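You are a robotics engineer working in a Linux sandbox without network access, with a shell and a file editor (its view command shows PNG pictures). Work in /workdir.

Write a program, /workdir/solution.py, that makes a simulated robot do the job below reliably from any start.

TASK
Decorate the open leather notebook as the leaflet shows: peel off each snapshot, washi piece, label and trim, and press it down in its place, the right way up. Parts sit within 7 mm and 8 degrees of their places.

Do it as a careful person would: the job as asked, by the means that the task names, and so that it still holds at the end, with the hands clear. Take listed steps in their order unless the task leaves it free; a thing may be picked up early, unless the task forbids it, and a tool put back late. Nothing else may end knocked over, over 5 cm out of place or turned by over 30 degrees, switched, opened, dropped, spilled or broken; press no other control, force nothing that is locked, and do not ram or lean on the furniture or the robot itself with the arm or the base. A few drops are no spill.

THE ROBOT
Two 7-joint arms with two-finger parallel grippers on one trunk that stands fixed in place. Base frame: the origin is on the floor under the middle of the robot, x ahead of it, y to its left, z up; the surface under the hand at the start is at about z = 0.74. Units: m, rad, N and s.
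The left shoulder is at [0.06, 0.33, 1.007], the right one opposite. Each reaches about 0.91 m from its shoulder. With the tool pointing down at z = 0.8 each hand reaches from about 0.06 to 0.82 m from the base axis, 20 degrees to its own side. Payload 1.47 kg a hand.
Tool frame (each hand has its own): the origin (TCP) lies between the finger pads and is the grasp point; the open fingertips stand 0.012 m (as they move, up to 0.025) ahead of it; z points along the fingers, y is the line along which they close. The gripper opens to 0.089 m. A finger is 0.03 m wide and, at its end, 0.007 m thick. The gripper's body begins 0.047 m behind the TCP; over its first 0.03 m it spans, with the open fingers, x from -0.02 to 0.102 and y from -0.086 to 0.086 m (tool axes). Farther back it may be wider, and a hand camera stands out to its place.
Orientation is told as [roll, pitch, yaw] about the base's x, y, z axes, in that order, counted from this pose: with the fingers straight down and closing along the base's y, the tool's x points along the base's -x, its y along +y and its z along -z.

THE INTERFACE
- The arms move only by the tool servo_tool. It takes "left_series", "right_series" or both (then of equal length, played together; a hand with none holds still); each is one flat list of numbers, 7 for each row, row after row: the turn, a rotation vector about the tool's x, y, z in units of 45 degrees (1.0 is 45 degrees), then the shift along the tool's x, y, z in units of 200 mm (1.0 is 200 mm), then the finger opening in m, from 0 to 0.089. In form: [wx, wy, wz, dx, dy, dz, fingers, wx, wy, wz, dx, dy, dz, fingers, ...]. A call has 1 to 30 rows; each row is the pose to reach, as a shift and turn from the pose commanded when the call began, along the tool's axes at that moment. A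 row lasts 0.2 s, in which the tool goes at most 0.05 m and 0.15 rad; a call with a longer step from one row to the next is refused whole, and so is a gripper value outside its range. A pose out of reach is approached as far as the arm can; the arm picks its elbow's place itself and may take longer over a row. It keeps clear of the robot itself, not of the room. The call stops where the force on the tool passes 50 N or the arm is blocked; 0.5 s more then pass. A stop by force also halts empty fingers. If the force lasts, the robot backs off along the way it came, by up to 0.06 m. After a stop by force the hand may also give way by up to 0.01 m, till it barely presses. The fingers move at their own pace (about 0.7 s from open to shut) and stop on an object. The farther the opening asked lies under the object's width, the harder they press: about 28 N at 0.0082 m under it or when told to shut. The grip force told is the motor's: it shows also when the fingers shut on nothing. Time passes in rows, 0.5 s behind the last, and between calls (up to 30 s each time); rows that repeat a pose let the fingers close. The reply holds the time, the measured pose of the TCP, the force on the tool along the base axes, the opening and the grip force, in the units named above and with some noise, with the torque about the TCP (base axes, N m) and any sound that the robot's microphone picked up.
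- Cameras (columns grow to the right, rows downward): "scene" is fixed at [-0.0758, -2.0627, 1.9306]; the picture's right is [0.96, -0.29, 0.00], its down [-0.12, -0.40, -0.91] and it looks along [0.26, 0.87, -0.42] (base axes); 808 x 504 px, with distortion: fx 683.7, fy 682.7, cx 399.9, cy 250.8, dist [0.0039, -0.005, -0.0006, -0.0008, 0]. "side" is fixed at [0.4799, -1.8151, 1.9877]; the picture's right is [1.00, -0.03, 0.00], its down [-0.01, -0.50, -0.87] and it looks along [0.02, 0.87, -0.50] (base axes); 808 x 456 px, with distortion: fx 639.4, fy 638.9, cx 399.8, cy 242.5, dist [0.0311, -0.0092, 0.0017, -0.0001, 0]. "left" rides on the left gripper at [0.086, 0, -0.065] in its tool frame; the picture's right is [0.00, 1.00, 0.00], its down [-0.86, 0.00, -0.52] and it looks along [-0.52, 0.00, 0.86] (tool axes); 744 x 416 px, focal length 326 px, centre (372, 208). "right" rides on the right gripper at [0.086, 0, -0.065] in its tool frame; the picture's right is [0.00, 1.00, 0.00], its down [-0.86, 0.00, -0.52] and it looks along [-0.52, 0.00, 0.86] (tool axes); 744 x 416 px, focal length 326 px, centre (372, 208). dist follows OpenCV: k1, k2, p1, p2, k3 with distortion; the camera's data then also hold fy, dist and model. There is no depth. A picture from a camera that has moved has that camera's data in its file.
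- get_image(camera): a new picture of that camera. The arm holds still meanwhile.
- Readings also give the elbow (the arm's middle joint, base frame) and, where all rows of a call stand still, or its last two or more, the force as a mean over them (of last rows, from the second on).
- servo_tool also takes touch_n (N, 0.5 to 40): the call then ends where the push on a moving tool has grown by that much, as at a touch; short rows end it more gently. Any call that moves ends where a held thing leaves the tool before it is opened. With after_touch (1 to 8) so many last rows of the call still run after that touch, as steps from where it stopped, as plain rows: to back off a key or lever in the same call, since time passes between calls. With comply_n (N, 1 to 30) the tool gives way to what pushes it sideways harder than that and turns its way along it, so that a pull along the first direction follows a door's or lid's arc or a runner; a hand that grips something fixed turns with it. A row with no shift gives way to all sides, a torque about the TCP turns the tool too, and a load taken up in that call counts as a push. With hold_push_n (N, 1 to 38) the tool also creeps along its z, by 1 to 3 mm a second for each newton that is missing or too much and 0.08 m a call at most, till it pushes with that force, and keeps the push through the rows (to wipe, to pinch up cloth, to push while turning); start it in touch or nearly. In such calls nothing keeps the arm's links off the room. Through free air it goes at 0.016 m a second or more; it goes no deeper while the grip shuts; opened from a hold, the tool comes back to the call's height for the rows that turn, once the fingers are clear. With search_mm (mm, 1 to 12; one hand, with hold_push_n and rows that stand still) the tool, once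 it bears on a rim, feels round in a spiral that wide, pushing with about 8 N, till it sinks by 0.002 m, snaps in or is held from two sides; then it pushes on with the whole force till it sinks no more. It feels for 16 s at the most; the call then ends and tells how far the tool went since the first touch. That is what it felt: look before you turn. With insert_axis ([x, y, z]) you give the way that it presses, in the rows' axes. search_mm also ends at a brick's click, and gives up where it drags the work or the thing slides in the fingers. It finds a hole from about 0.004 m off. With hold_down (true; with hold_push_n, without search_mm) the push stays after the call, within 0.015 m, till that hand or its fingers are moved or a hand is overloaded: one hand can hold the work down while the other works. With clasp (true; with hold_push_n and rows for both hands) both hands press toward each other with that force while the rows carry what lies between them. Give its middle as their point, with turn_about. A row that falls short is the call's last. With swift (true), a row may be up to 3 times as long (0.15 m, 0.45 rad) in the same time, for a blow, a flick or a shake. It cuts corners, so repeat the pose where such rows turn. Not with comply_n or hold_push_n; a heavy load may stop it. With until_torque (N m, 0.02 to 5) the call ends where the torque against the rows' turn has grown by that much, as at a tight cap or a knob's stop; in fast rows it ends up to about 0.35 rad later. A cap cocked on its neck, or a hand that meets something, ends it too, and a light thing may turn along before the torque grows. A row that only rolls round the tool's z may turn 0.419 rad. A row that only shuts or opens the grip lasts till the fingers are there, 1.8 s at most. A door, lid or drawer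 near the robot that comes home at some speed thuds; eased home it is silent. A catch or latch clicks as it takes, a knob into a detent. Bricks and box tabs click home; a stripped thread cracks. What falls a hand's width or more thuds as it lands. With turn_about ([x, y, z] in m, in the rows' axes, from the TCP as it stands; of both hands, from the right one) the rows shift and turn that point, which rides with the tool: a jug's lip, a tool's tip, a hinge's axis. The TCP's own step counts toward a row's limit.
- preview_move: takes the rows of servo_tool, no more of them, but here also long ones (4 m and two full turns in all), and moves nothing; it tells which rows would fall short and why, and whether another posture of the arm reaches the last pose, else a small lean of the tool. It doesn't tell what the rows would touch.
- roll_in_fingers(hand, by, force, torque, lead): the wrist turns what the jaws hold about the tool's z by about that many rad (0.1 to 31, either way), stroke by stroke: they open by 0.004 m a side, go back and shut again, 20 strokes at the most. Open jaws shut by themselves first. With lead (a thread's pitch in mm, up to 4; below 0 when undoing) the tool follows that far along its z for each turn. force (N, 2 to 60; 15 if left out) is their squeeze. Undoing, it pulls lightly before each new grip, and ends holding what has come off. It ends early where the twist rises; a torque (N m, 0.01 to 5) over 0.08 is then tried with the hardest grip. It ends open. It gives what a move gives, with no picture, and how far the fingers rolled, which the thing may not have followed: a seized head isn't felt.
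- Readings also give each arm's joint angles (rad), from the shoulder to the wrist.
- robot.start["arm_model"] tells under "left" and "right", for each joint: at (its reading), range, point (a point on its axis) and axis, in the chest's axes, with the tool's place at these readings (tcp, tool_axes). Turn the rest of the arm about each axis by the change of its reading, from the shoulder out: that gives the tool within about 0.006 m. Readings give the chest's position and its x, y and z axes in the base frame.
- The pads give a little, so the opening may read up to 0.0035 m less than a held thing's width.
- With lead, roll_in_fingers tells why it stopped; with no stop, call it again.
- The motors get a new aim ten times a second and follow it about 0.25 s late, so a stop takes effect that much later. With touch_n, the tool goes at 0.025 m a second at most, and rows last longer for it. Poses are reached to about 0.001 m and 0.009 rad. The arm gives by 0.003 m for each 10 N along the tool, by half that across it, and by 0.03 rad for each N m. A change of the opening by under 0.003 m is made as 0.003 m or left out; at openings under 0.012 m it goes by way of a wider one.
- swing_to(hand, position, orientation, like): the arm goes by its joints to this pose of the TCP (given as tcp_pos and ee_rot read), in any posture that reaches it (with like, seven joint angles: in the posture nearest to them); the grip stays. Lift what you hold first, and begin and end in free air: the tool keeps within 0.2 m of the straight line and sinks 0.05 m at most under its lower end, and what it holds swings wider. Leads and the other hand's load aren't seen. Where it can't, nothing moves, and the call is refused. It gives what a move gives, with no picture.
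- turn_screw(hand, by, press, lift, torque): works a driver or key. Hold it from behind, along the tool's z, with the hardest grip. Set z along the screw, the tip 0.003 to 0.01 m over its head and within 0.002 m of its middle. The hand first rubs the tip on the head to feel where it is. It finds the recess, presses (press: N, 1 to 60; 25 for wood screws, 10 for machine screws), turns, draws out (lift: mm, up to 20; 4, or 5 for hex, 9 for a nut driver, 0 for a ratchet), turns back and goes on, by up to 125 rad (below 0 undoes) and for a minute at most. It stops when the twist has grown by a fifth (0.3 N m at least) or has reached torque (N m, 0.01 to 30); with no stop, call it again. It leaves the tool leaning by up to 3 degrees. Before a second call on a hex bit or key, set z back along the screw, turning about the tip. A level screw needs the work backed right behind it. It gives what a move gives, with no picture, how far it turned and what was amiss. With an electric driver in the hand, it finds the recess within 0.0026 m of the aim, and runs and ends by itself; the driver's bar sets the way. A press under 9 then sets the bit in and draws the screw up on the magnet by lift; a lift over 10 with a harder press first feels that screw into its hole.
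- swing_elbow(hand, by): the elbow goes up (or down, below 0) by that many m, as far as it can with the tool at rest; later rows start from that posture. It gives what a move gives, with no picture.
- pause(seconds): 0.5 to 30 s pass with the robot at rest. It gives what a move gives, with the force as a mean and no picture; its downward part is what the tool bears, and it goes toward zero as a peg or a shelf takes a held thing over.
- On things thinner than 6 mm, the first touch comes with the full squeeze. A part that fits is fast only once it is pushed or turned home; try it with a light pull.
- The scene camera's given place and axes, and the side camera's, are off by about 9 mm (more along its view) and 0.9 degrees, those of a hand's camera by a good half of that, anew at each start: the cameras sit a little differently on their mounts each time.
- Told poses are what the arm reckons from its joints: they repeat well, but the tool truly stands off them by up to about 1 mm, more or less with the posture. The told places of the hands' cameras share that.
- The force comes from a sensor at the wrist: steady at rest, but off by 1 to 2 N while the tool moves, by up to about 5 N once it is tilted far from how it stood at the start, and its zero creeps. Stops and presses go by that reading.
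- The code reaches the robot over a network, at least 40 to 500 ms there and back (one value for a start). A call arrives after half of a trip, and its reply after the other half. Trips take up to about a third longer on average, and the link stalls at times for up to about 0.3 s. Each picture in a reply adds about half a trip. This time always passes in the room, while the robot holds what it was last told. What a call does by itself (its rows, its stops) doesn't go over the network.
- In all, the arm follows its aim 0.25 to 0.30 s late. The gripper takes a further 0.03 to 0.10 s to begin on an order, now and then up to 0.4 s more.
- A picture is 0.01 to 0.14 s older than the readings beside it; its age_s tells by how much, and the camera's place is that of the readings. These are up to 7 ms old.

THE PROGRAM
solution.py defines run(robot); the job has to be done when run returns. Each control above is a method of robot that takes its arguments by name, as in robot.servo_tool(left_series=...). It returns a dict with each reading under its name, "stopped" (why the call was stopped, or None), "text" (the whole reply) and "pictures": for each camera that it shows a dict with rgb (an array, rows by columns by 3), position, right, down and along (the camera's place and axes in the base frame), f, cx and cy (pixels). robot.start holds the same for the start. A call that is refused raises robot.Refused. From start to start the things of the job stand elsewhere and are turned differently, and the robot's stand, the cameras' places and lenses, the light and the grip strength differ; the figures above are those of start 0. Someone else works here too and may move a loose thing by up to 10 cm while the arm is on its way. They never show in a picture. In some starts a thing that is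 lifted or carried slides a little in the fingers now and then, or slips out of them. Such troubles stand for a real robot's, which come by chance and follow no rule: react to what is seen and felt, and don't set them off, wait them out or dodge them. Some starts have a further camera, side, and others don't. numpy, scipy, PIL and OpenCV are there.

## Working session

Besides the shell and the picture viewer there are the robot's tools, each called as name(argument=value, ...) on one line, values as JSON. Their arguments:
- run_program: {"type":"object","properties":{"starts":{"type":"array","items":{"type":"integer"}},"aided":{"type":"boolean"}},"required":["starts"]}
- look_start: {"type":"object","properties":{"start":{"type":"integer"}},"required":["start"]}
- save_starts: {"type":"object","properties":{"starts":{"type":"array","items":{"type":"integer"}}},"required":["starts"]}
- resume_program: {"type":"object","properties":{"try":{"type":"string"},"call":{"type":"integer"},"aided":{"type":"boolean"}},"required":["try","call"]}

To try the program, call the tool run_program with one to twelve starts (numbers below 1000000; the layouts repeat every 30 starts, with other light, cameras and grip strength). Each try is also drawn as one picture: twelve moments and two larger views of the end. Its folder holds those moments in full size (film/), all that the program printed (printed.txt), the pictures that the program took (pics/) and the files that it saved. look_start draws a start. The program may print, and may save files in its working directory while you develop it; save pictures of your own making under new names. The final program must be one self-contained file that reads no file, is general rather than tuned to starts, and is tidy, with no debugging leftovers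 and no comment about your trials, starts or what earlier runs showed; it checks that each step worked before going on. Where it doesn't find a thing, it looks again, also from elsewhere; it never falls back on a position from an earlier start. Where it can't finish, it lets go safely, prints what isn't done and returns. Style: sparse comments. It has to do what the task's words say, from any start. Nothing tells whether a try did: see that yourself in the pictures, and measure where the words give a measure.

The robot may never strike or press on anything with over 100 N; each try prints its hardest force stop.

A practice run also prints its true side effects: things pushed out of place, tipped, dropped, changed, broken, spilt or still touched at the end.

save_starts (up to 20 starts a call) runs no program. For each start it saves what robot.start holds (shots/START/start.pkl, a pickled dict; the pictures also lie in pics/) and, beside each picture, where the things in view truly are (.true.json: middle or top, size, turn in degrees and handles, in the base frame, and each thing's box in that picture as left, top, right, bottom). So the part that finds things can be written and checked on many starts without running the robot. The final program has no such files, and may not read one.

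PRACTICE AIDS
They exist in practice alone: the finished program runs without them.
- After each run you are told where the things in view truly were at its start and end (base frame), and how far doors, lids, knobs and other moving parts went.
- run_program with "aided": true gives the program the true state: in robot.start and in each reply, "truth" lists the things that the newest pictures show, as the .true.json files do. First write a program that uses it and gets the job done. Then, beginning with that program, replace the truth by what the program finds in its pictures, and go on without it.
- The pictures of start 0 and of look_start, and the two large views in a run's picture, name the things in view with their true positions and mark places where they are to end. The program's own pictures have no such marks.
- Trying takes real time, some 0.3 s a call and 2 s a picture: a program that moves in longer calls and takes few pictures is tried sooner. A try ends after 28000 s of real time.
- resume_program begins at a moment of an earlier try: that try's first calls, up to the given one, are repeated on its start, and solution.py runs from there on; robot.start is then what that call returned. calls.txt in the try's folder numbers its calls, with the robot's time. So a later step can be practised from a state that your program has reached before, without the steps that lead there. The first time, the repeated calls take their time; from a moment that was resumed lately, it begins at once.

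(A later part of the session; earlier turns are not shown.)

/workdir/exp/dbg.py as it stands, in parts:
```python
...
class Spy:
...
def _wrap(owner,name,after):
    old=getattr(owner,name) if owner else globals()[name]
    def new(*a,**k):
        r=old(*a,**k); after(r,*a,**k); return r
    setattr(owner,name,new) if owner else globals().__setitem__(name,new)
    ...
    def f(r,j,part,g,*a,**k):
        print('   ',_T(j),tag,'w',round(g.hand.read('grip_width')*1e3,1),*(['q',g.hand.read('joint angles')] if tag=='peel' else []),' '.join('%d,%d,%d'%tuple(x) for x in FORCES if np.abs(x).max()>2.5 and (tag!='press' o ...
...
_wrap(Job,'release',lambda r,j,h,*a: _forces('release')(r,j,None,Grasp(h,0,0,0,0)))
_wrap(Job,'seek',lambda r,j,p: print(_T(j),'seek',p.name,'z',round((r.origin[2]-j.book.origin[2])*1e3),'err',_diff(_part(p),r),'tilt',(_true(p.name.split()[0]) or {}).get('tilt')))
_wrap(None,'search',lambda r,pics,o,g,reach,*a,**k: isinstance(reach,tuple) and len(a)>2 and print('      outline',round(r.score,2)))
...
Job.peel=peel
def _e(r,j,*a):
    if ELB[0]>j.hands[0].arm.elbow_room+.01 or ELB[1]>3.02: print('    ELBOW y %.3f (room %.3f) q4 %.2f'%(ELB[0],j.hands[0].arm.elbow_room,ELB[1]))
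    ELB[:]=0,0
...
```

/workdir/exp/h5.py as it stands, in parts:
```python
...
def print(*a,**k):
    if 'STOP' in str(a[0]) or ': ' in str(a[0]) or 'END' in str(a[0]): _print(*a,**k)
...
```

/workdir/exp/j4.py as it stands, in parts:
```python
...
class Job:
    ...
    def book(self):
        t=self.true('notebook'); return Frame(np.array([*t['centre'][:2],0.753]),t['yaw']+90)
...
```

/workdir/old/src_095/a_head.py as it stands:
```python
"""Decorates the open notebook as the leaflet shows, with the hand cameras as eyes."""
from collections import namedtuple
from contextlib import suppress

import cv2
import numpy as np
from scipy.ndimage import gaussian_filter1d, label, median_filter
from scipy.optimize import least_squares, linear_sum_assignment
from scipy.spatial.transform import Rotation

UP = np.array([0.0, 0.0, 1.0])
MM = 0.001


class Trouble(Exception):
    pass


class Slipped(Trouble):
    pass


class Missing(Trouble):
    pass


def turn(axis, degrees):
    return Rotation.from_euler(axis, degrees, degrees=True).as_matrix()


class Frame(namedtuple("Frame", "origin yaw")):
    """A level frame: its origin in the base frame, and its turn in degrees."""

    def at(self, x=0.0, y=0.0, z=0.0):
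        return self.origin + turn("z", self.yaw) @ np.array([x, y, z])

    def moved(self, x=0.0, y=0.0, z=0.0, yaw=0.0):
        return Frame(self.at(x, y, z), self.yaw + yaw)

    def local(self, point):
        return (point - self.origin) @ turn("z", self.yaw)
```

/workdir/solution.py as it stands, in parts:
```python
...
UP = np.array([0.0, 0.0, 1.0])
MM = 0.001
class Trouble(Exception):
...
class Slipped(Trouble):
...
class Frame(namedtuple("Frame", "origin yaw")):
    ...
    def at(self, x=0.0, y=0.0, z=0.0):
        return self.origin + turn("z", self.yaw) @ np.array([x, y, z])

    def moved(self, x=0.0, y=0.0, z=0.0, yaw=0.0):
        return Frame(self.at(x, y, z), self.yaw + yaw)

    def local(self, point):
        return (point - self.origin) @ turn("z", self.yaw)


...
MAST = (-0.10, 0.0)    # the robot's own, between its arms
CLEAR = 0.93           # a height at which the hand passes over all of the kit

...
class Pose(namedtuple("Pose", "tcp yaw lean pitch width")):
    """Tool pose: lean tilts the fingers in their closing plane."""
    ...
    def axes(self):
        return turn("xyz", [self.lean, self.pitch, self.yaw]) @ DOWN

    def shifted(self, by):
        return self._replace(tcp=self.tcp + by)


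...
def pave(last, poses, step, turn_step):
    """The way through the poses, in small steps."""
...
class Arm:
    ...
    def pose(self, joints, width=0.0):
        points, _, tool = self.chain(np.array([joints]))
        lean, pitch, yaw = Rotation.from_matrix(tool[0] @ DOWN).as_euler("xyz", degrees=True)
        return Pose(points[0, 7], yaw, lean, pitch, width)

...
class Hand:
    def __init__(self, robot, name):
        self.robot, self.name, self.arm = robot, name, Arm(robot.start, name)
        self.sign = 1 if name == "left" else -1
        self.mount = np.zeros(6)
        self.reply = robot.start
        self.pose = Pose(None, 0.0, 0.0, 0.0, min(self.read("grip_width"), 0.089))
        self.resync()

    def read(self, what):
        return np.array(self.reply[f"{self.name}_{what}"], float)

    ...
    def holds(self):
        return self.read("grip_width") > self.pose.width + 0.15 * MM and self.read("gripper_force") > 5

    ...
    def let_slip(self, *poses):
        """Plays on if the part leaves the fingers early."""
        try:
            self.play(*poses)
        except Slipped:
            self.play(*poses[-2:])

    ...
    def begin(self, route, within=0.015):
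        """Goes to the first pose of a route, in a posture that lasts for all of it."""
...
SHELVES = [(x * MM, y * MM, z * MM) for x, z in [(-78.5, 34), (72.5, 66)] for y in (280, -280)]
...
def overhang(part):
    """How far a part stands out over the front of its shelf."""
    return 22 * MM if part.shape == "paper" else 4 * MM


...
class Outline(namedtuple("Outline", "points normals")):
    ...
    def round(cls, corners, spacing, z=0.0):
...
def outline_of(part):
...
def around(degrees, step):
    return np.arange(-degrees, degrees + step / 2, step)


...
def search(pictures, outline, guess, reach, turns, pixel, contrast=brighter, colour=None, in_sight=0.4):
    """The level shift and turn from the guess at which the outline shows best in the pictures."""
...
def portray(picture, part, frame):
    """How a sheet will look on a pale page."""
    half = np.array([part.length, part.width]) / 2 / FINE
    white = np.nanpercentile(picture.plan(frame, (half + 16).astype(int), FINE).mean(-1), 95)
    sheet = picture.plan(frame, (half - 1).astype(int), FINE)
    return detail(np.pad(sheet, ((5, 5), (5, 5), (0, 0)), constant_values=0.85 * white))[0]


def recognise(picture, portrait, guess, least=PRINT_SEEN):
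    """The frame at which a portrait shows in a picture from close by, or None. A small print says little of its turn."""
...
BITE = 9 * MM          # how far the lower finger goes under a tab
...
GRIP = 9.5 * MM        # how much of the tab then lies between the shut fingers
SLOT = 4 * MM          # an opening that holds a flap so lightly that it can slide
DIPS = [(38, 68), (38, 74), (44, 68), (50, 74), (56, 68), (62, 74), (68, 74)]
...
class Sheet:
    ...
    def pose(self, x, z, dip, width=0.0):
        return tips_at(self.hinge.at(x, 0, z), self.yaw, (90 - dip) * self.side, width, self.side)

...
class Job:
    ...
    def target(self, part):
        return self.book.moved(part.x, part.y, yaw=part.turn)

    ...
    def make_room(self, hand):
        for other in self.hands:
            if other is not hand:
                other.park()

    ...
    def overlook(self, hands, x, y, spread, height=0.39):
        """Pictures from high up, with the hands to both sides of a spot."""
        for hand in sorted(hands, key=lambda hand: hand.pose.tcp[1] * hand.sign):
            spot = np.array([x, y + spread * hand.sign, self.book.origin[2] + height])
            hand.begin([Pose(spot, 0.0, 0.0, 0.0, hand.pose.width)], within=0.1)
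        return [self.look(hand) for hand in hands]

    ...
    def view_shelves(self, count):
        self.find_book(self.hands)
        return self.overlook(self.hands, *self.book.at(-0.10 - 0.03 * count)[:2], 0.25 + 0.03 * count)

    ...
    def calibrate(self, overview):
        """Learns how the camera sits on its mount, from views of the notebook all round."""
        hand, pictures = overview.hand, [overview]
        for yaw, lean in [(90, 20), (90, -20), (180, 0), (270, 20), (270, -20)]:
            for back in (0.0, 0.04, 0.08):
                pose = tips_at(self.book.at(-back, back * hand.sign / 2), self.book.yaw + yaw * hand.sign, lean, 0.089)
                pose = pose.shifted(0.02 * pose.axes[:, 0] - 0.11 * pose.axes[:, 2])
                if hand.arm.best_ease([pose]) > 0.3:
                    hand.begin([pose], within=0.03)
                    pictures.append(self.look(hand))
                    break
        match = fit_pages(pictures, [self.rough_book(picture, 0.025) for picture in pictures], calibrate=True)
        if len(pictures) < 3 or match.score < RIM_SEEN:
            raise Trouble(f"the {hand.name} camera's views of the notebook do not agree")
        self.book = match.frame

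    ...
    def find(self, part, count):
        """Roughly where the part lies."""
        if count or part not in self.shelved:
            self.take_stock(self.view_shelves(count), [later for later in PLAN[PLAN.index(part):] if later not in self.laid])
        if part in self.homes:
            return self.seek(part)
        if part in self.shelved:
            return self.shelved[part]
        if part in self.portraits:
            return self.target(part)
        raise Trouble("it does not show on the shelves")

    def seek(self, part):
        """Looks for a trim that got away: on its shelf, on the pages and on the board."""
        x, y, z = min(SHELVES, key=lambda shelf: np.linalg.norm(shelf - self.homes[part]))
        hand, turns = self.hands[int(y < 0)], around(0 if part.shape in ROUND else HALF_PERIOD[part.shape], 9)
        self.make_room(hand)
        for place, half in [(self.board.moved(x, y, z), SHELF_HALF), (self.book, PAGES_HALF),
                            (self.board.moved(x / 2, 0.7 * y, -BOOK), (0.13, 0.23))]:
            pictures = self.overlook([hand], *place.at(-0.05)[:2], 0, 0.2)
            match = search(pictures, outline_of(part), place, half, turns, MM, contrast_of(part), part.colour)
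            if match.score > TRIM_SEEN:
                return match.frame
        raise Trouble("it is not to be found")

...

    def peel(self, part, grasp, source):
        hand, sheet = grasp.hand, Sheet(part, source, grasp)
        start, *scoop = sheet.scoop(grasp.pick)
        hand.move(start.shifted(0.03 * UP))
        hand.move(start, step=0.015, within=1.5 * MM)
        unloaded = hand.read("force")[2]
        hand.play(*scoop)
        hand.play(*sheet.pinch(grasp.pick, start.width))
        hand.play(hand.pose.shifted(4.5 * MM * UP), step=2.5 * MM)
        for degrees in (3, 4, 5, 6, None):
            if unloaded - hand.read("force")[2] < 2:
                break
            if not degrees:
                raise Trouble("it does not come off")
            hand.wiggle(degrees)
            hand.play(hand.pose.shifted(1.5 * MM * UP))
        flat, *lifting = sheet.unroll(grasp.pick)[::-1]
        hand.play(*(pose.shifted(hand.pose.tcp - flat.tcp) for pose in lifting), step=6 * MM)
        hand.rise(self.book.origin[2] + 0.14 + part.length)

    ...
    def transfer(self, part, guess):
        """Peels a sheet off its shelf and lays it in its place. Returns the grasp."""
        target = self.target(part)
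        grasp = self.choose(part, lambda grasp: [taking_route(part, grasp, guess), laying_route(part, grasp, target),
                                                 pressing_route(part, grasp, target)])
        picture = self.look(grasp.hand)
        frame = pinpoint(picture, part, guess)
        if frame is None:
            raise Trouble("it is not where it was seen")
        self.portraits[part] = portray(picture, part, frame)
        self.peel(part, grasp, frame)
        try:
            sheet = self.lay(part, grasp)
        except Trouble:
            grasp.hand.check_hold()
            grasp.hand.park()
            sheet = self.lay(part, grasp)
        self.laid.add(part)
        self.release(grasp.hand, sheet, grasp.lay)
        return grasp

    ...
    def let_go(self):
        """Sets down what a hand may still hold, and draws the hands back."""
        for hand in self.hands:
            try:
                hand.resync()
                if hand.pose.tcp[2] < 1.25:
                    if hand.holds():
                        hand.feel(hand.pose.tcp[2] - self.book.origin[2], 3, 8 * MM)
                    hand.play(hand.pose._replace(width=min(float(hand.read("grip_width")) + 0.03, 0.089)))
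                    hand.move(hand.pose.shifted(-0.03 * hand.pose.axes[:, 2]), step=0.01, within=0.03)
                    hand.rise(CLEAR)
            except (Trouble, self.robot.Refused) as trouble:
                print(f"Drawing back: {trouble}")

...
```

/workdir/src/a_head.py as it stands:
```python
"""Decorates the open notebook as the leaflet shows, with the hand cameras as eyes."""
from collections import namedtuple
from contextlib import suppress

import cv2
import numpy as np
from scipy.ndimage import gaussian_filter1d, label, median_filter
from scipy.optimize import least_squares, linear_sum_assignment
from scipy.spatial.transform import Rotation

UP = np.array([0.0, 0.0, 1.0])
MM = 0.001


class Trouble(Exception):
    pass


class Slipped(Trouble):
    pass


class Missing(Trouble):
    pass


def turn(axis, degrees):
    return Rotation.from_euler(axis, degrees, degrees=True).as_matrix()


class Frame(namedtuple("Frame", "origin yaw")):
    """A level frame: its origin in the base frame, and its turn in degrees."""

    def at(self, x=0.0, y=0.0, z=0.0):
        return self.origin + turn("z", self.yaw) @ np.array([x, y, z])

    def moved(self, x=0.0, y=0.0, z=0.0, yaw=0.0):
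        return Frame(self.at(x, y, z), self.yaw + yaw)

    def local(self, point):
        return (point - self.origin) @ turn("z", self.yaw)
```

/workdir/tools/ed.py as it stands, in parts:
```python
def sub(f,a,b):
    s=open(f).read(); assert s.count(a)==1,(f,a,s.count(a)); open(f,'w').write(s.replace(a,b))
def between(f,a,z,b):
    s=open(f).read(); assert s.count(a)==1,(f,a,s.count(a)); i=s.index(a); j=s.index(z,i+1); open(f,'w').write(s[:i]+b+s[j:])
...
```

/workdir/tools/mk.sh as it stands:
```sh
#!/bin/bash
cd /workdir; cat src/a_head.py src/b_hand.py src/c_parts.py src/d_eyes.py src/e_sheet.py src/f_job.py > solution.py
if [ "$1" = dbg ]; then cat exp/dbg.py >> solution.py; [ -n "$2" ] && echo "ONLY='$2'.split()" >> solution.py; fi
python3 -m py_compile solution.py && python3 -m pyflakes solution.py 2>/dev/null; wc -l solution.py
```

View /workdir/view/a.png

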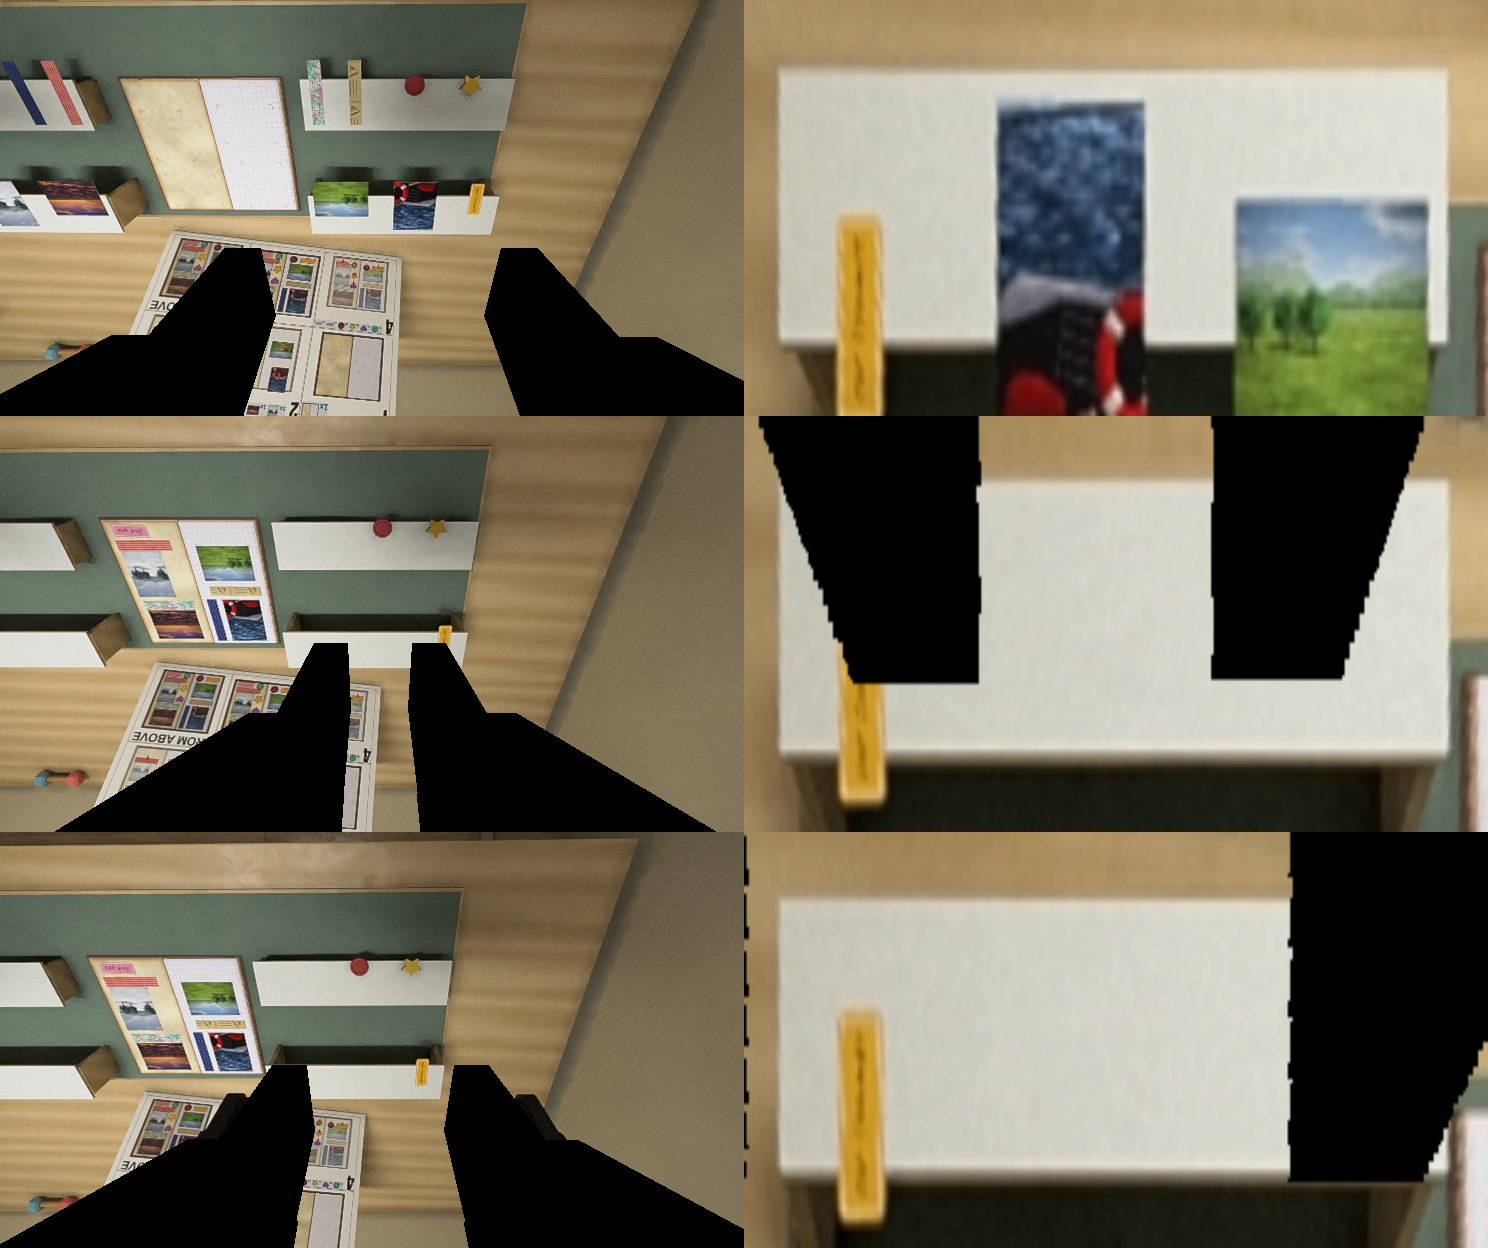

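```bash
cd /workdir && for r in 078_start64 067_start34 062_start33 062_start81; do echo "== $r"; grep -n -B3 -A9 "left the tool\|not between the fingers" runs/$r/printed.txt | grep -v "press w" | sed 's/  */ /g' | cut -c1-170 | head -48; done; cat tools/ed.py
```

```text
== 078_start64
81- [786s #331] pinpoint 0.63 from guess [ 1. -0.5 0. ] -0.5 err [1.5 0.7 0. ] -0.5 
82- wiggle 3 [0.7 0.8 1. ]
83- [807s #340] peel w 0.4 q [ 0.6 0. 0.7 2.2 -1.1 1.1 -2.7] 2,-3,-7
84: STOP 808.8 stopped (left hand): the held thing left the tool; the commanded pose is now the measured one
85- [823s #347] flat NONE
86: STOP 828.3 stopped in row 4 (left hand): the held thing left the tool; the commanded pose is now the measured one
87- [834s #352] lay w 32.6 0,0,4 3,-2,14 2,-2,10
88- [836s #354] onpage NONE TRUE OFF [-16.8 2.4 29. ] 52.0
89-blue washi: it does not show where it should
90-[858s #366] spot_book True 0.62 [2. 2. 0.] 2.0
91- shelved 7 of 8 missing ['blue washi'] max err 2.5419431075986583
92- print 0.58
93- print 0.61
94-[909s #377] seek blue washi z 0 err [ 23.7 -209. -479. ] 92.0 tilt 90
95-[920s #380] blue washi left 90 -1 38 68
--
100-[952s #399] spot_book True 0.51 [0.9 1.1 0. ] 1.0
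101- [960s #403] onpage [ 7.5 -13.5 0. ] 4.0 TRUE OFF [ 29.7 -10.8 41. ] -72.0
102- settle [-0.2 0.2 3.1] tip 753.8
103: STOP 971.4 stopped in row 4 (left hand): the held thing left the tool; the commanded pose is now the measured one
104:blue washi: the left hand was stopped: stopped in row 4 (left hand): the held thing left the tool; the commanded pose is now the measured one
105-[992s #422] spot_book True 0.49 [0.8 2.1 0. ] 0.0
106- shelved 7 of 8 missing ['blue washi'] max err 1.9318825744093082
107- print 0.56
108- print 0.57
109-[1046s #433] seek blue washi z 0 err [-84.2 -87.6 0. ] 178.0 tilt 0
110-[1057s #436] blue washi left 90 -1 38 74
111- [1057s #437] onpage [0. 0.5 0. ] -2.0 TRUE OFF [ 15.5 -38.3 0. ] -86.0
112- settle [-0.3 -0.1 3.3] tip 753.5
113- [1076s #447] shift w 0.0 0,0,3 0,0,3 -2,2,4
== 067_start34
42-[424s #199] lake snapshot left 90 -1 62 74
43- [424s #200] pinpoint 0.68 from guess [-1.5 0. 0. ] -0.5 err [-0.6 1.6 -0.6] -0.5 
44- [441s #206] peel w 0.0 q [ 0.2 -0.4 -0.4 2.6 -0.2 0.5 -1.6] 
45:lake snapshot: it is not between the fingers
46-[461s #216] spot_book True 0.66 [ 1.9 1.1 -0.6] 0.0
47- shelved 11 of 11 missing [] max err 20.465205651924414
48-[484s #225] lake snapshot left 90 -1 56 68
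49- [484s #226] pinpoint 0.48 from guess [17.5 0.6 0. ] 0.0 err [-2.9 1.8 -0.6] 0.0 
50- [501s #233] peel w 0.0 q [ 0.7 -0.6 -0.9 2.6 -0.8 0.4 -1.2] 
51:lake snapshot: it is not between the fingers
52-[520s #243] spot_book True 0.65 [ 1.9 1.1 -0.6] 0.0
53- shelved 10 of 11 missing ['lake snapshot'] max err 3.6509134020278005
54-[540s #250] lake snapshot right 270 1 50 68
55- [542s #252] onpage NONE TRUE OFF [ 13.5 227.7 66. ] 3.0
56-lake snapshot: it does not show at its place
57-[551s #257] teal washi right 270 1 62 74
58- [551s #258] pinpoint 0.37 from guess [ 8.5 -0.5 0. ] 0.0 err [ 8.6 0. -0.6] 0.0 
59- [568s #264] peel w 0.0 q [ 1.6 0.6 -0.5 1.4 -0.2 1.1 -0.3] 
60:teal washi: it is not between the fingers
61- REFUSED swing_to 572.8 it found no way there; nothing moved
62-[596s #277] spot_book True 0.66 [ 1.9 1.1 -0.6] 0.0
63- shelved 10 of 10 missing [] max err 1.8415814008828804
64-[626s #288] teal washi right 90 -1 62 74
65- [626s #289] pinpoint 0.49 from guess [-0.5 0. 0. ] 1.5 err [-0.4 1. 0.4] -0.5 
66- [644s #296] peel w 0.4 q [-1.2 -0.8 2. 1.4 0.3 1.1 2.5] 
67- [659s #303] book False 0 [437.2 112.1] -3.0 err [ 0.1 1.1 -0.6] 0.0
68- [659s #303] flat [-3. -0.6 0. ] 1.0
69- [669s #307] book False 0 [437.2 112.1] -3.0 err [ 0.1 1.1 -0.6] 0.0
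--
144-gold star: it is not where it was seen
145-[1250s #596] purple heart left 0 0 90 90
146- [1250s #597] pinpoint 0.44 from guess [0.5 0.5 0. ] 0.0 err [ 0.9 1. -0.6] 0.0 
147: STOP 1264.3 stopped (left hand): the held thing left the tool; the commanded pose is now the measured one
148- SOUND 1264.3 ['heard: thud']
149:purple heart: it is not between the fingers
150-[1292s #620] spot_book True 0.63 [-0.1 2. -0.6] 0.0
151- shelved 1 of 2 missing ['purple heart'] max err 0.5600745602082368
152-[1312s #629] purple heart left 180 0 90 90
153- [1312s #630] pinpoint -0.01 from guess err 
154-purple heart: it is not where it was seen
155-[1330s #641] spot_book True 0.63 [-0.1 2. -0.6] 0.0
156- shelved 1 of 2 missing ['purple heart'] max err 0.5600745602082368
157-[1348s #648] purple heart right 0 0 90 90
158- [1348s #649] pinpoint -0.0 from guess err 
== 062_start33
101-pink label: it found no way there; nothing moved
102-[772s #407] yellow label left (270, 1, 32, 68)
103- [777s #409] pinpoint 0.52 from guess [ 4. -1. 0.] 0.5 err [2.5 0. 0. ] 0.5 
104:yellow label: it is not between the fingers
105-[808s #422] spot_book True 0.67 [ 1. -1. 0.] 0.0
106- shelved 4 of 5 missing ['yellow label'] max err 1.5816822363854086
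107-[824s #430] yellow label left (270, 1, 32, 68)
108- [827s #432] onpage NONE TRUE OFF [-309.8 138.1 59. ] 90.0
109-yellow label: it does not show at its place
110-[846s #440] spot_book True 0.67 [ 1. -1. 0.] 0.0
111- shelved 5 of 5 missing [] max err 7.674282967736337
112-[864s #448] yellow label left (270, 1, 32, 68)
113- [869s #450] pinpoint 0.47 from guess [ 0. -1.6 0. ] 0.5 err [-2.5 0.2 7. ] 0.5 
114:yellow label: it is not between the fingers
115-[887s #460] wax seal left (180, 0, 90, 90)
116- [890s #462] pinpoint 0.57 from guess [ 0.5 -0.5 0. ] 0.0 err [1.5 0.2 0. ] 0.0 
117- [908s #476] pinpoint 0.55 from guess [ 0.5 -0.5 0. ] 0.0 err [2. 0. 0.] 0.0 TRUE OFF [ 0.4 -0.7 0. ] 0.0
118- [908s #476] move_trim w 59.5 
120- [914s #481] pinpoint 0.62 from guess [ 0.5 -0.5 0. ] 0.0 err [ 2.3 -0.1 0. ] 0.0 TRUE OFF [-0.6 -0.7 0. ] 0.0
121-[918s #484] gold star left (180, 0, 90, 90)
122- [921s #486] pinpoint 0.53 from guess [ 1. -2. 0.] 0.0 err [1.5 0. 0. ] 0.0 
123- [940s #499] pinpoint 0.49 from guess [0.5 0. 0. ] 0.0 err [1.1 0.1 0. ] 0.0 TRUE OFF [ 0.4 -0.4 0. ] 0.0
== 062_start81
27- [264s #135] peel w 0.4 q [ 0.1 -0.4 0.4 2.7 -1.9 0.3 0.7] 1,-1,-8
28- [278s #141] flat [ 2. -1.5 0. ] 0.0
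29- [287s #145] flat [ 4. -1.5 0. ] 0.0
30: STOP 294.7 stopped in row 10 (left hand): the held thing left the tool; the commanded pose is now the measured one
31:meadow snapshot: the left hand was stopped: stopped in row 10 (left hand): the held thing left the tool; the commanded pose is now the measured one
32-[311s #156] spot_book True 0.7 [ 1. 1. -0.1] -1.0
33- shelved 11 of 12 missing ['meadow snapshot'] max err 2.122130682537551
34-[331s #164] meadow snapshot left (90, -1, 32, 68)
35- [335s #166] onpage [ 0.5 -1.5 0. ] 0.0 TRUE OFF [ 1.2 -1.7 0. ] 0.0
37- [359s #176] onpage [ 1.5 -2. 0. ] 0.0 TRUE OFF [ 3.2 -2.7 0. ] 0.0
38-[364s #180] lake snapshot left (90, -1, 50, 68)
39- [368s #182] pinpoint 0.71 from guess [-1. 0. 0.] -0.5 err [-0.5 1. -0.1] -0.5 
40- [383s #188] peel w 0.4 q [ 0.3 -0.5 -0.2 2.8 -0.7 0.2 -0.8] 
--
54- [497s #243] onpage [ 0.5 -0.5 0. ] 0.0 TRUE OFF [ 0.8 -0.8 0. ] 0.0
55-[503s #248] beige washi left (90, -1, 50, 68)
56- [508s #250] pinpoint 0.55 from guess [-0.5 0.5 0. ] -0.5 err [ 0. 1. -0.1] -0.5 
57: STOP 520.2 stopped in row 9 (left hand): the held thing left the tool; the commanded pose is now the measured one
58:beige washi: the left hand was stopped: stopped in row 9 (left hand): the held thing left the tool; the commanded pose is now the measured one
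59- STOP 528.9 stopped in row 4 (left hand): the arm was blocked (upper arm on something outside); the commanded pose is now the measured one
60-Drawing back: the left hand was stopped: stopped in row 4 (left hand): the arm was blocked (upper arm on something outside); the commanded pose is now the measured one
61- STOP 532.1 stopped in row 2 (left hand): the arm was blocked (upper arm on something outside); the commanded pose is now the measured one
62-beige washi: the left hand was stopped: stopped in row 2 (left hand): the arm was blocked (upper arm on something outside); the commanded pose is now the measured one
63- STOP 536.5 stopped in row 4 (left hand): the arm was blocked (upper arm on something outside); the commanded pose is now the measured one
64-Drawing back: the left hand was stopped: stopped in row 4 (left hand): the arm was blocked (upper arm on something outside); the commanded pose is now the measured one
65- STOP 538.7 stopped in row 3 (left hand): the arm was blocked (forearm on something outside); the commanded pose is now the measured one
66-beige washi: the left hand was stopped: stopped in row 3 (left hand): the arm was blocked (forearm on something outside); the commanded pose is now the measured one
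67- STOP 543.7 stopped in row 3 (left hand): the arm was blocked (upper arm on something outside); the commanded pose is now the measured one
68-Drawing back: the left hand was stopped: stopped in row 3 (left hand): the arm was blocked (upper arm on something outside); the commanded pose is now the measured one
69-[549s #276] blue washi right (-90, 1, 76, 76)
70- [556s #278] pinpoint 0.66 from guess [-0.5 0. 0. ] 0.5 err [ 0. 0.2 -0.1] 0.5 
71:blue washi: it is not between the fingers
72-[584s #290] spot_book True 0.68 [-1. 0. -0.1] -1.0
73- shelved 7 of 8 missing ['pink label'] max err 8.00412010365709
74-[604s #304] blue washi right (-90, 1, 76, 76)
75- [611s #306] pinpoint 0.69 from guess [8.5 0.5 0. ] 1.0 err [ 0.5 0.2 -0.1] 0.0 
76- [626s #312] peel w 0.4 q [ 0.6 -0.8 -0.3 2.7 -0.3 1. -1.1] 1,1,4
77- [639s #318] flat [-3. -0.1 0. ] 1.0
78- [649s #322] flat [ 2. -0. 0.] 0.0
79- [659s #326] lay w 33.2 -5,-1,14 1,2,7
80- [661s #328] onpage [4.5 1.4 0. ] -1.0 TRUE OFF [5.2 1. 0. ] -1.0
def sub(f,a,b):
    s=open(f).read(); assert s.count(a)==1,(f,a,s.count(a)); open(f,'w').write(s.replace(a,b))
def between(f,a,z,b):
    s=open(f).read(); assert s.count(a)==1,(f,a,s.count(a)); i=s.index(a); j=s.index(z,i+1); open(f,'w').write(s[:i]+b+s[j:])
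A,B,C,D,S,J=[f'/workdir/src/{n}.py' for n in('a_head','b_hand','c_parts','d_eyes','e_sheet','f_job')]
```

```bash
cd /workdir && ls old | tr '\n' ' '; grep -n -A26 "def settle\|def shift(" runs/078_start64/solution.py | head -70; grep -h -B3 -A2 "shift w" runs/0[78]*/printed.txt | sed 's/  */ /g' | cut -c1-140 | head -70
```

```text
solution_084.py solution_095.py src_062 src_067 src_069 src_080 src_084 src_095 226:    def settle(self, force):
227-        """Sinks in tiny steps till it bears that much."""
228-        unloaded = self.read("force")[2]
229-        for _ in range(15):
230-            self.play(self.pose.shifted(-0.4 * MM * UP))
231-            if self.read("force")[2] - unloaded > force:
232-                return
233-        raise Trouble(f"the {self.name} hand feels nothing there")
234-
235-    def wiggle(self, degrees):
236-        rolls = [degrees] * 4 + [-degrees] * 5 + [0] * 2
237-        series = [x for roll in rolls for x in (0, 0, roll / 45, 0, 0, 0, self.pose.width)]
238-        self.servo(**{f"{self.name}_series": series})
239-
240-    def rise(self, height):
241-        if self.pose.tcp[2] < height:
242-            self.play(self.pose.shifted((height - self.pose.tcp[2]) * UP), step=0.035)
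243-            self.resync()
244-
245-    def swing(self, joints):
246-        """Goes into a posture by the joints or, where the robot finds no such way, straight to its pose."""
247-        points, _, tool = self.arm.chain(np.array([joints]))
248-        angles = Rotation.from_matrix(tool[0] @ DOWN).as_euler("xyz")
249-        try:
250-            self.reply = self.robot.swing_to(hand=self.name, position=points[0, 7].tolist(), orientation=angles.tolist(),
251-                                             like=[float(angle) for angle in joints])
252-        except self.robot.Refused:
--
989:    def shift(self, part, grasp, frame, goal):
990-        if part.shape == "paper":
991-            self.slide(grasp, frame, goal)
992-        else:
993-            self.carry(part, grasp, frame)
994-
995-    def fetch(self, part, guess, goal):
996-        """Moves a trim, or a sheet that has come loose. Returns the grasp."""
997-        grasp = self.choose(part, lambda grasp: [moving_route(grasp, guess, goal), pressing_route(part, grasp, goal)])
998-        frame = self.behold(part, self.look(grasp.hand), guess)
999-        self.homes.setdefault(part, self.board.local(frame.origin))
1000-        if not well_placed(part, frame, goal):
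1001-            self.shift(part, grasp, frame, goal)
1002-        return grasp
1003-
1004-    # ------------------------------------------------------------ every part
1005-
1006-    def press(self, part, grasp, frame):
1007-        hand, spots = grasp.hand, press_spots(part, frame)
1008-        hand.move(over(spots[0], grasp, 0.012), within=2 * MM)
1009-        unloaded, last = hand.read("force")[2], spots[0]
1010-        for spot in spots:
1011-            for _ in range(3):
1012-                heights = [5 * MM, 2.5 * MM, 0, -2.5 * MM, *[-self.depth] * 3]
1013-                hand.play(*[over(last, grasp, 5 * MM)] * 2, *(over(spot, grasp, height) for height in heights), step=0.016)
1014-                force, last = hand.read("force")[2] - unloaded, spot
1015-                self.depth = np.clip(self.depth + (PRESS - force) * 0.3 * MM, 3 * MM, 14 * MM)
[920s #380] blue washi left 90 -1 38 68
 [920s #381] onpage [0.5 1. 0. ] 1.0 TRUE OFF [-68.7 65.3 38. ] 6.0
 settle [-2.4 1.1 9. ] tip 754.4
 [940s #392] shift w 0.4 -1,0,5 0,0,4 -1,0,4 0,0,4 0,0,4 -1,1,6 -1,1,6 -2,1,9 -3,1,7
 [942s #394] book False 0.15 [424. 112.] 3.0 err [-32.4 18.8 0. ] 7.0
[952s #399] spot_book True 0.51 [0.9 1.1 0. ] 1.0
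--
[1057s #436] blue washi left 90 -1 38 74
 [1057s #437] onpage [0. 0.5 0. ] -2.0 TRUE OFF [ 15.5 -38.3 0. ] -86.0
 settle [-0.3 -0.1 3.3] tip 753.5
 [1076s #447] shift w 0.0 0,0,3 0,0,3 -2,2,4
 [1077s #449] book False 0.04 [460. 100.] -6.0 err [-46.5 1.5 0. ] 11.0
[1087s #454] spot_book True 0.55 [ 0.3 -1. 0. ] 2.0
--
[1188s #486] blue washi left 270 1 38 68
 [1188s #487] onpage [-1. 1. 0.] 1.0 TRUE OFF [ 15.4 -38.4 0. ] -86.0
 settle [ 0.1 -0.1 3.8] tip 753.5
 [1210s #500] shift w 0.0 0,0,3 1,0,3 0,0,4 -1,3,4
 [1212s #502] book False 0.06 [504. 88.] -15.0 err [-44.8 -13.6 0. ] 13.0
[1218s #505] spot_book True 0.58 [1.3 1.8 0. ] 1.0
--
 [1355s #571] book True 0.89 [544.1 83.2] -28.2 err [-8. 0.5 0. ] -0.2
 [1355s #571] onpage [1.5 7. 0. ] 0.0 TRUE OFF [1.6 0.2 0. ] -1.0
 settle [ 0.2 -1. 3.7] tip 753.4
 [1373s #584] shift w 0.0 0,-1,4 1,0,4
 [1375s #586] book True 0.86 [544.1 83.2] -28.2 err [-8.1 0.5 0. ] -0.2
 [1375s #586] onpage [1.1 7. 0. ] -1.0 TRUE OFF [ 0.7 -0.2 0. ] -1.0
 settle [ 0.3 -1.1 4. ] tip 753.5
 [1390s #597] shift w 0.0 0,0,3 0,0,3 0,-1,4 2,-1,4
 [1392s #599] book True 0.86 [544.3 83.1] -28.2 err [-7.8 0.5 0. ] -0.2
 [1392s #599] onpage [1.1 7. 0. ] -1.0 TRUE OFF [ 1.1 -1.1 0. ] -1.0
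 settle [-0.3 0.4 4. ] tip 753.4
 [1408s #611] shift w 0.0 0,0,3 0,0,4 2,0,4
 [1409s #613] book True 0.86 [544.7 83.2] -28.2 err [-7.5 0.8 0. ] -0.2
 [1409s #613] onpage [1.6 7. 0. ] -1.0 TRUE OFF [ 1.1 -1.1 0. ] -1.0
--
 [1488s #654] onpage [-3.5 0.5 0. ] 0.0 TRUE OFF [-2.1 1.9 0. ] 0.0
[1497s #659] wax seal left 0 0 90 90
 [1497s #660] pinpoint 0.56 from guess [-4. 1.5 0. ] 0.0 err [-2.3 0.3 0. ] 0.0 
 [1516s #671] shift w 32.9 
 [1518s #673] pinpoint 0.66 from guess [2. 0. 0.] 0.0 err [-1.8 -0.1 0. ] 0.3 TRUE OFF [ 4.8 -0. 0. ] 0.0
 [1524s #676] press w 0.0 
 [1525s #678] pinpoint 0.66 from guess [ 2. -0. 0.] 0.0 err [-1.5 0.1 0. ] 0.3 TRUE OFF [ 3.9 -0.5 0. ] 0.0
[1536s #683] gold star left -18 0 90 90
 [1536s #684] pinpoint 0.6 from guess [-1.5 0. 0. ] 0.0 err [-0.3 0.1 0. ] 0.0 
 [1555s #694] shift w 34.4 
 [1556s #696] pinpoint 0.63 from guess [ 1. -1. 0.] 0.0 err [-0.4 -0.4 0. ] 0.3 TRUE OFF [ 1. -0.7 0. ] 0.0
 [1562s #699] press w 0.0 
 [1564s #701] pinpoint 0.63 from guess [ 1. -0.5 0. ] 0.0 err [-0.6 0.2 0. ] 0.3 TRUE OFF [ 1. -0.7 0. ] 0.0
[1574s #706] purple heart left 0 0 90 90
 [1574s #707] pinpoint 0.48 from guess [-1.5 1.5 0. ] -2.0 err [0.1 0.9 0. ] -2.0 
 [1592s #717] shift w 34.4 
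 [1594s #719] pinpoint 0.49 from guess [-0. 1.5 0. ] 0.0 err [0. 0.5 0. ] -2.7 TRUE OFF [-0.5 1. 0. ] 3.0
 [1600s #722] press w 0.0 
 [1601s #724] pinpoint 0.49 from guess [-0. 1.5 0. ] 4.0 err [0. 0.6 0. ] 1.3 TRUE OFF [-0.5 1. 0. ] 3.0
[1612s #729] mint button left 0 0 90 90
 [1612s #730] pinpoint 0.53 from guess [-2.5 1.5 0. ] 0.0 err [-1.3 0.3 0. ] 0.0 
 [1636s #740] shift w 29.6 
 [1638s #742] pinpoint 0.49 from guess [-1. -0. 0.] 0.0 err [-1.4 0.1 0. ] 0.2 TRUE OFF [1.4 0.1 0. ] 0.0
 [1643s #745] press w 0.0 -7,9,26
--
 [742s #394] onpage [0.5 1. 0. ] 0.0 TRUE OFF [0.2 3.1 0. ] 0.0
[746s #397] wax seal left 180 0 90 90
 [746s #398] pinpoint 0.61 from guess [ 3.5 -0.5 0. ] 0.0 err [ 1.7 -0.9 0.2] 0.2 
 [762s #408] shift w 32.9 
 [763s #410] pinpoint 0.54 from guess [-2. -0.5 0. ] 0.0 err [ 1.2 -0.7 0.2] 0.6 TRUE OFF [-1.6 0.3 0. ] -1.0
 [768s #413] press w 0.0 
 [770s #415] pinpoint 0.52 from guess [-2. -0. 0.] 0.0 err [ 1.6 -0.4 0.2] 0.6 TRUE OFF [-2.6 0.3 0. ] -1.0
[778s #421] gold star left -18 0 90 90
 [778s #422] pinpoint 0.62 from guess [ 2. -0.5 0. ] 0.0 err [-0.5 -0.4 0.2] 0.2 
```

```bash
cd /workdir && cat > /tmp/e.py <<'EOF'
exec(open('/workdir/tools/ed.py').read())
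sub(J,'''        """Pictures from high up, with the hands to both sides of a spot."""
''','''        """Pictures from high up, with the hands to both sides of a spot. Empty fingers open, to hide less."""
''')
sub(J,"hand.begin([Pose(spot, 0.0, 0.0, 0.0, hand.pose.width)], within=0.1)",
      "hand.begin([Pose(spot, 0.0, 0.0, 0.0, hand.pose.width if hand.holds() else WIDE)], within=0.1)")
sub(J,"*self.book.at(-0.10 - 0.03 * count)[:2], 0.25 + 0.03 * count)","*self.book.at(0.015 * count - 0.10)[:2], 0.25 + 0.02 * count)")
sub(J,"self.book.yaw + yaw * hand.sign, lean, 0.089)","self.book.yaw + yaw * hand.sign, lean, WIDE)")
sub(J,'+ 0.03, 0.089)))','+ 0.03, WIDE)))')
sub(B,'min(self.read("grip_width"), 0.089))','min(self.read("grip_width"), WIDE))')
sub(B,'CLEAR = 0.93 ','WIDE = 0.089\nCLEAR = 0.93 ')
between(J,'''        if part in self.homes:
            return self.seek(part)''','''        x, y, z = min(SHELVES''','''        if part in self.laid:
            return self.target(part)
        if part in self.homes:
            return self.seek_sheet(part) if part.shape == "paper" else self.seek_trim(part)
        if part in self.shelved:
            return self.shelved[part]
        raise Trouble("it does not show on the shelves")

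    def seek_sheet(self, part):
        """Looks for a sheet that got away on its shelf; if it is not there, it may have come down in its place."""
        home, hand = self.board.moved(*self.homes[part]), self.hands[int(self.homes[part][1] < 0)]
        self.make_room(hand)
        pictures = self.overlook([hand], *home.at(-0.04)[:2], 0, 0.2)
        match = search(pictures, outline_of(part), home, (0.035, 0.015), around(36, 2), MM, different, part.colour)
        return recognise(pictures[0], self.portraits[part], match.frame) or self.target(part)

    def seek_trim(self, part):
        """Looks for a trim that got away: on its shelf, on the pages and on the board."""
''')
sub(J,'''        self.portraits[part] = portray(picture, part, frame)
        self.peel(part, grasp, frame)
''','''        self.portraits[part] = portray(picture, part, frame)
        self.peel(part, grasp, self.within_reach(part, frame))
''')
sub(J,'''    def peel(self, part, grasp, source):
''','''    def within_reach(self, part, frame):
        """A sheet that has been pushed back is taken by less of its tab, so that the finger clears the shelf."""
        place = self.board.local(frame.origin)
        lacking = LEAST_OVERHANG - overhang(part) + place[0] - self.homes.setdefault(part, place)[0]
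        if lacking > 0.7 * BITE:
            raise Trouble("it lies too far back on its shelf")
        return frame.moved(-max(lacking, 0))

    def peel(self, part, grasp, source):
''')
sub(S,'SLOT = 4 * MM ','LEAST_OVERHANG = 10 * MM\nSLOT = 4 * MM ')
s=open('/workdir/exp/dbg.py').read()
s=s.replace("_wrap(Job,'seek',lambda","for _n in('seek_trim','seek_sheet'): _wrap(Job,_n,lambda")
s=s.replace("def _e(r,j,*a):",'''_pl=Hand.play
def play2(self,*p,**k):
    key=CUR[0] and CUR[0].name.split()[0]
    if k.get('step')==6*MM and len(p)==3 and key in globals().get('SLIP',{}) and self.holds():
        rows=pave(self.pose,p,6*MM,6.5); u=SLIP.pop(key); n=max(1,round(min(u,1)*len(rows)))
        _pl(self,*rows[:n],step=.01)
        if u>1: _pl(self,self.pose.shifted((u-1)*.1*UP))
        print('    SLIPPING',key,u,n,len(rows))
        self.let_slip(*[self.pose._replace(width=.006)]*2,*[self.pose._replace(width=.006).shifted(.012*(UP-self.pose.axes[:,2]))]*2)
        self.pose=self.pose._replace(width=0.); raise Slipped('forced')
    _pl(self,*p,**k)
Hand.play=play2
_wrap(Job,'within_reach',lambda r,j,p,f: print('    pushed back',((j.board.local(f.origin)-j.homes[p])*1e3),'short bite',round(f.local(r.origin)[0]*1e3,1)))
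def _e(r,j,*a):''')
open('/workdir/exp/dbg.py','w').write(s)
EOF
python3 /tmp/e.py && tools/mk.sh dbg "snow sunset meadow lake teal beige blue red pink yellow" && cat >> solution.py <<'EOF'
_r2=run
def run(robot):
    global SLIP
    k=int(robot.start['left_tcp_pos'][0]*1e4)%2
    SLIP=dict(zip(ONLY,[[.3,.6,1,.3,.6,1,.3,.6,1,.6],[.8,1,.4,.8,1,.4,.8,1.2,.4,1.1]][k]))
    _r2(robot)
EOF
```

```text
1299 solution.py
```

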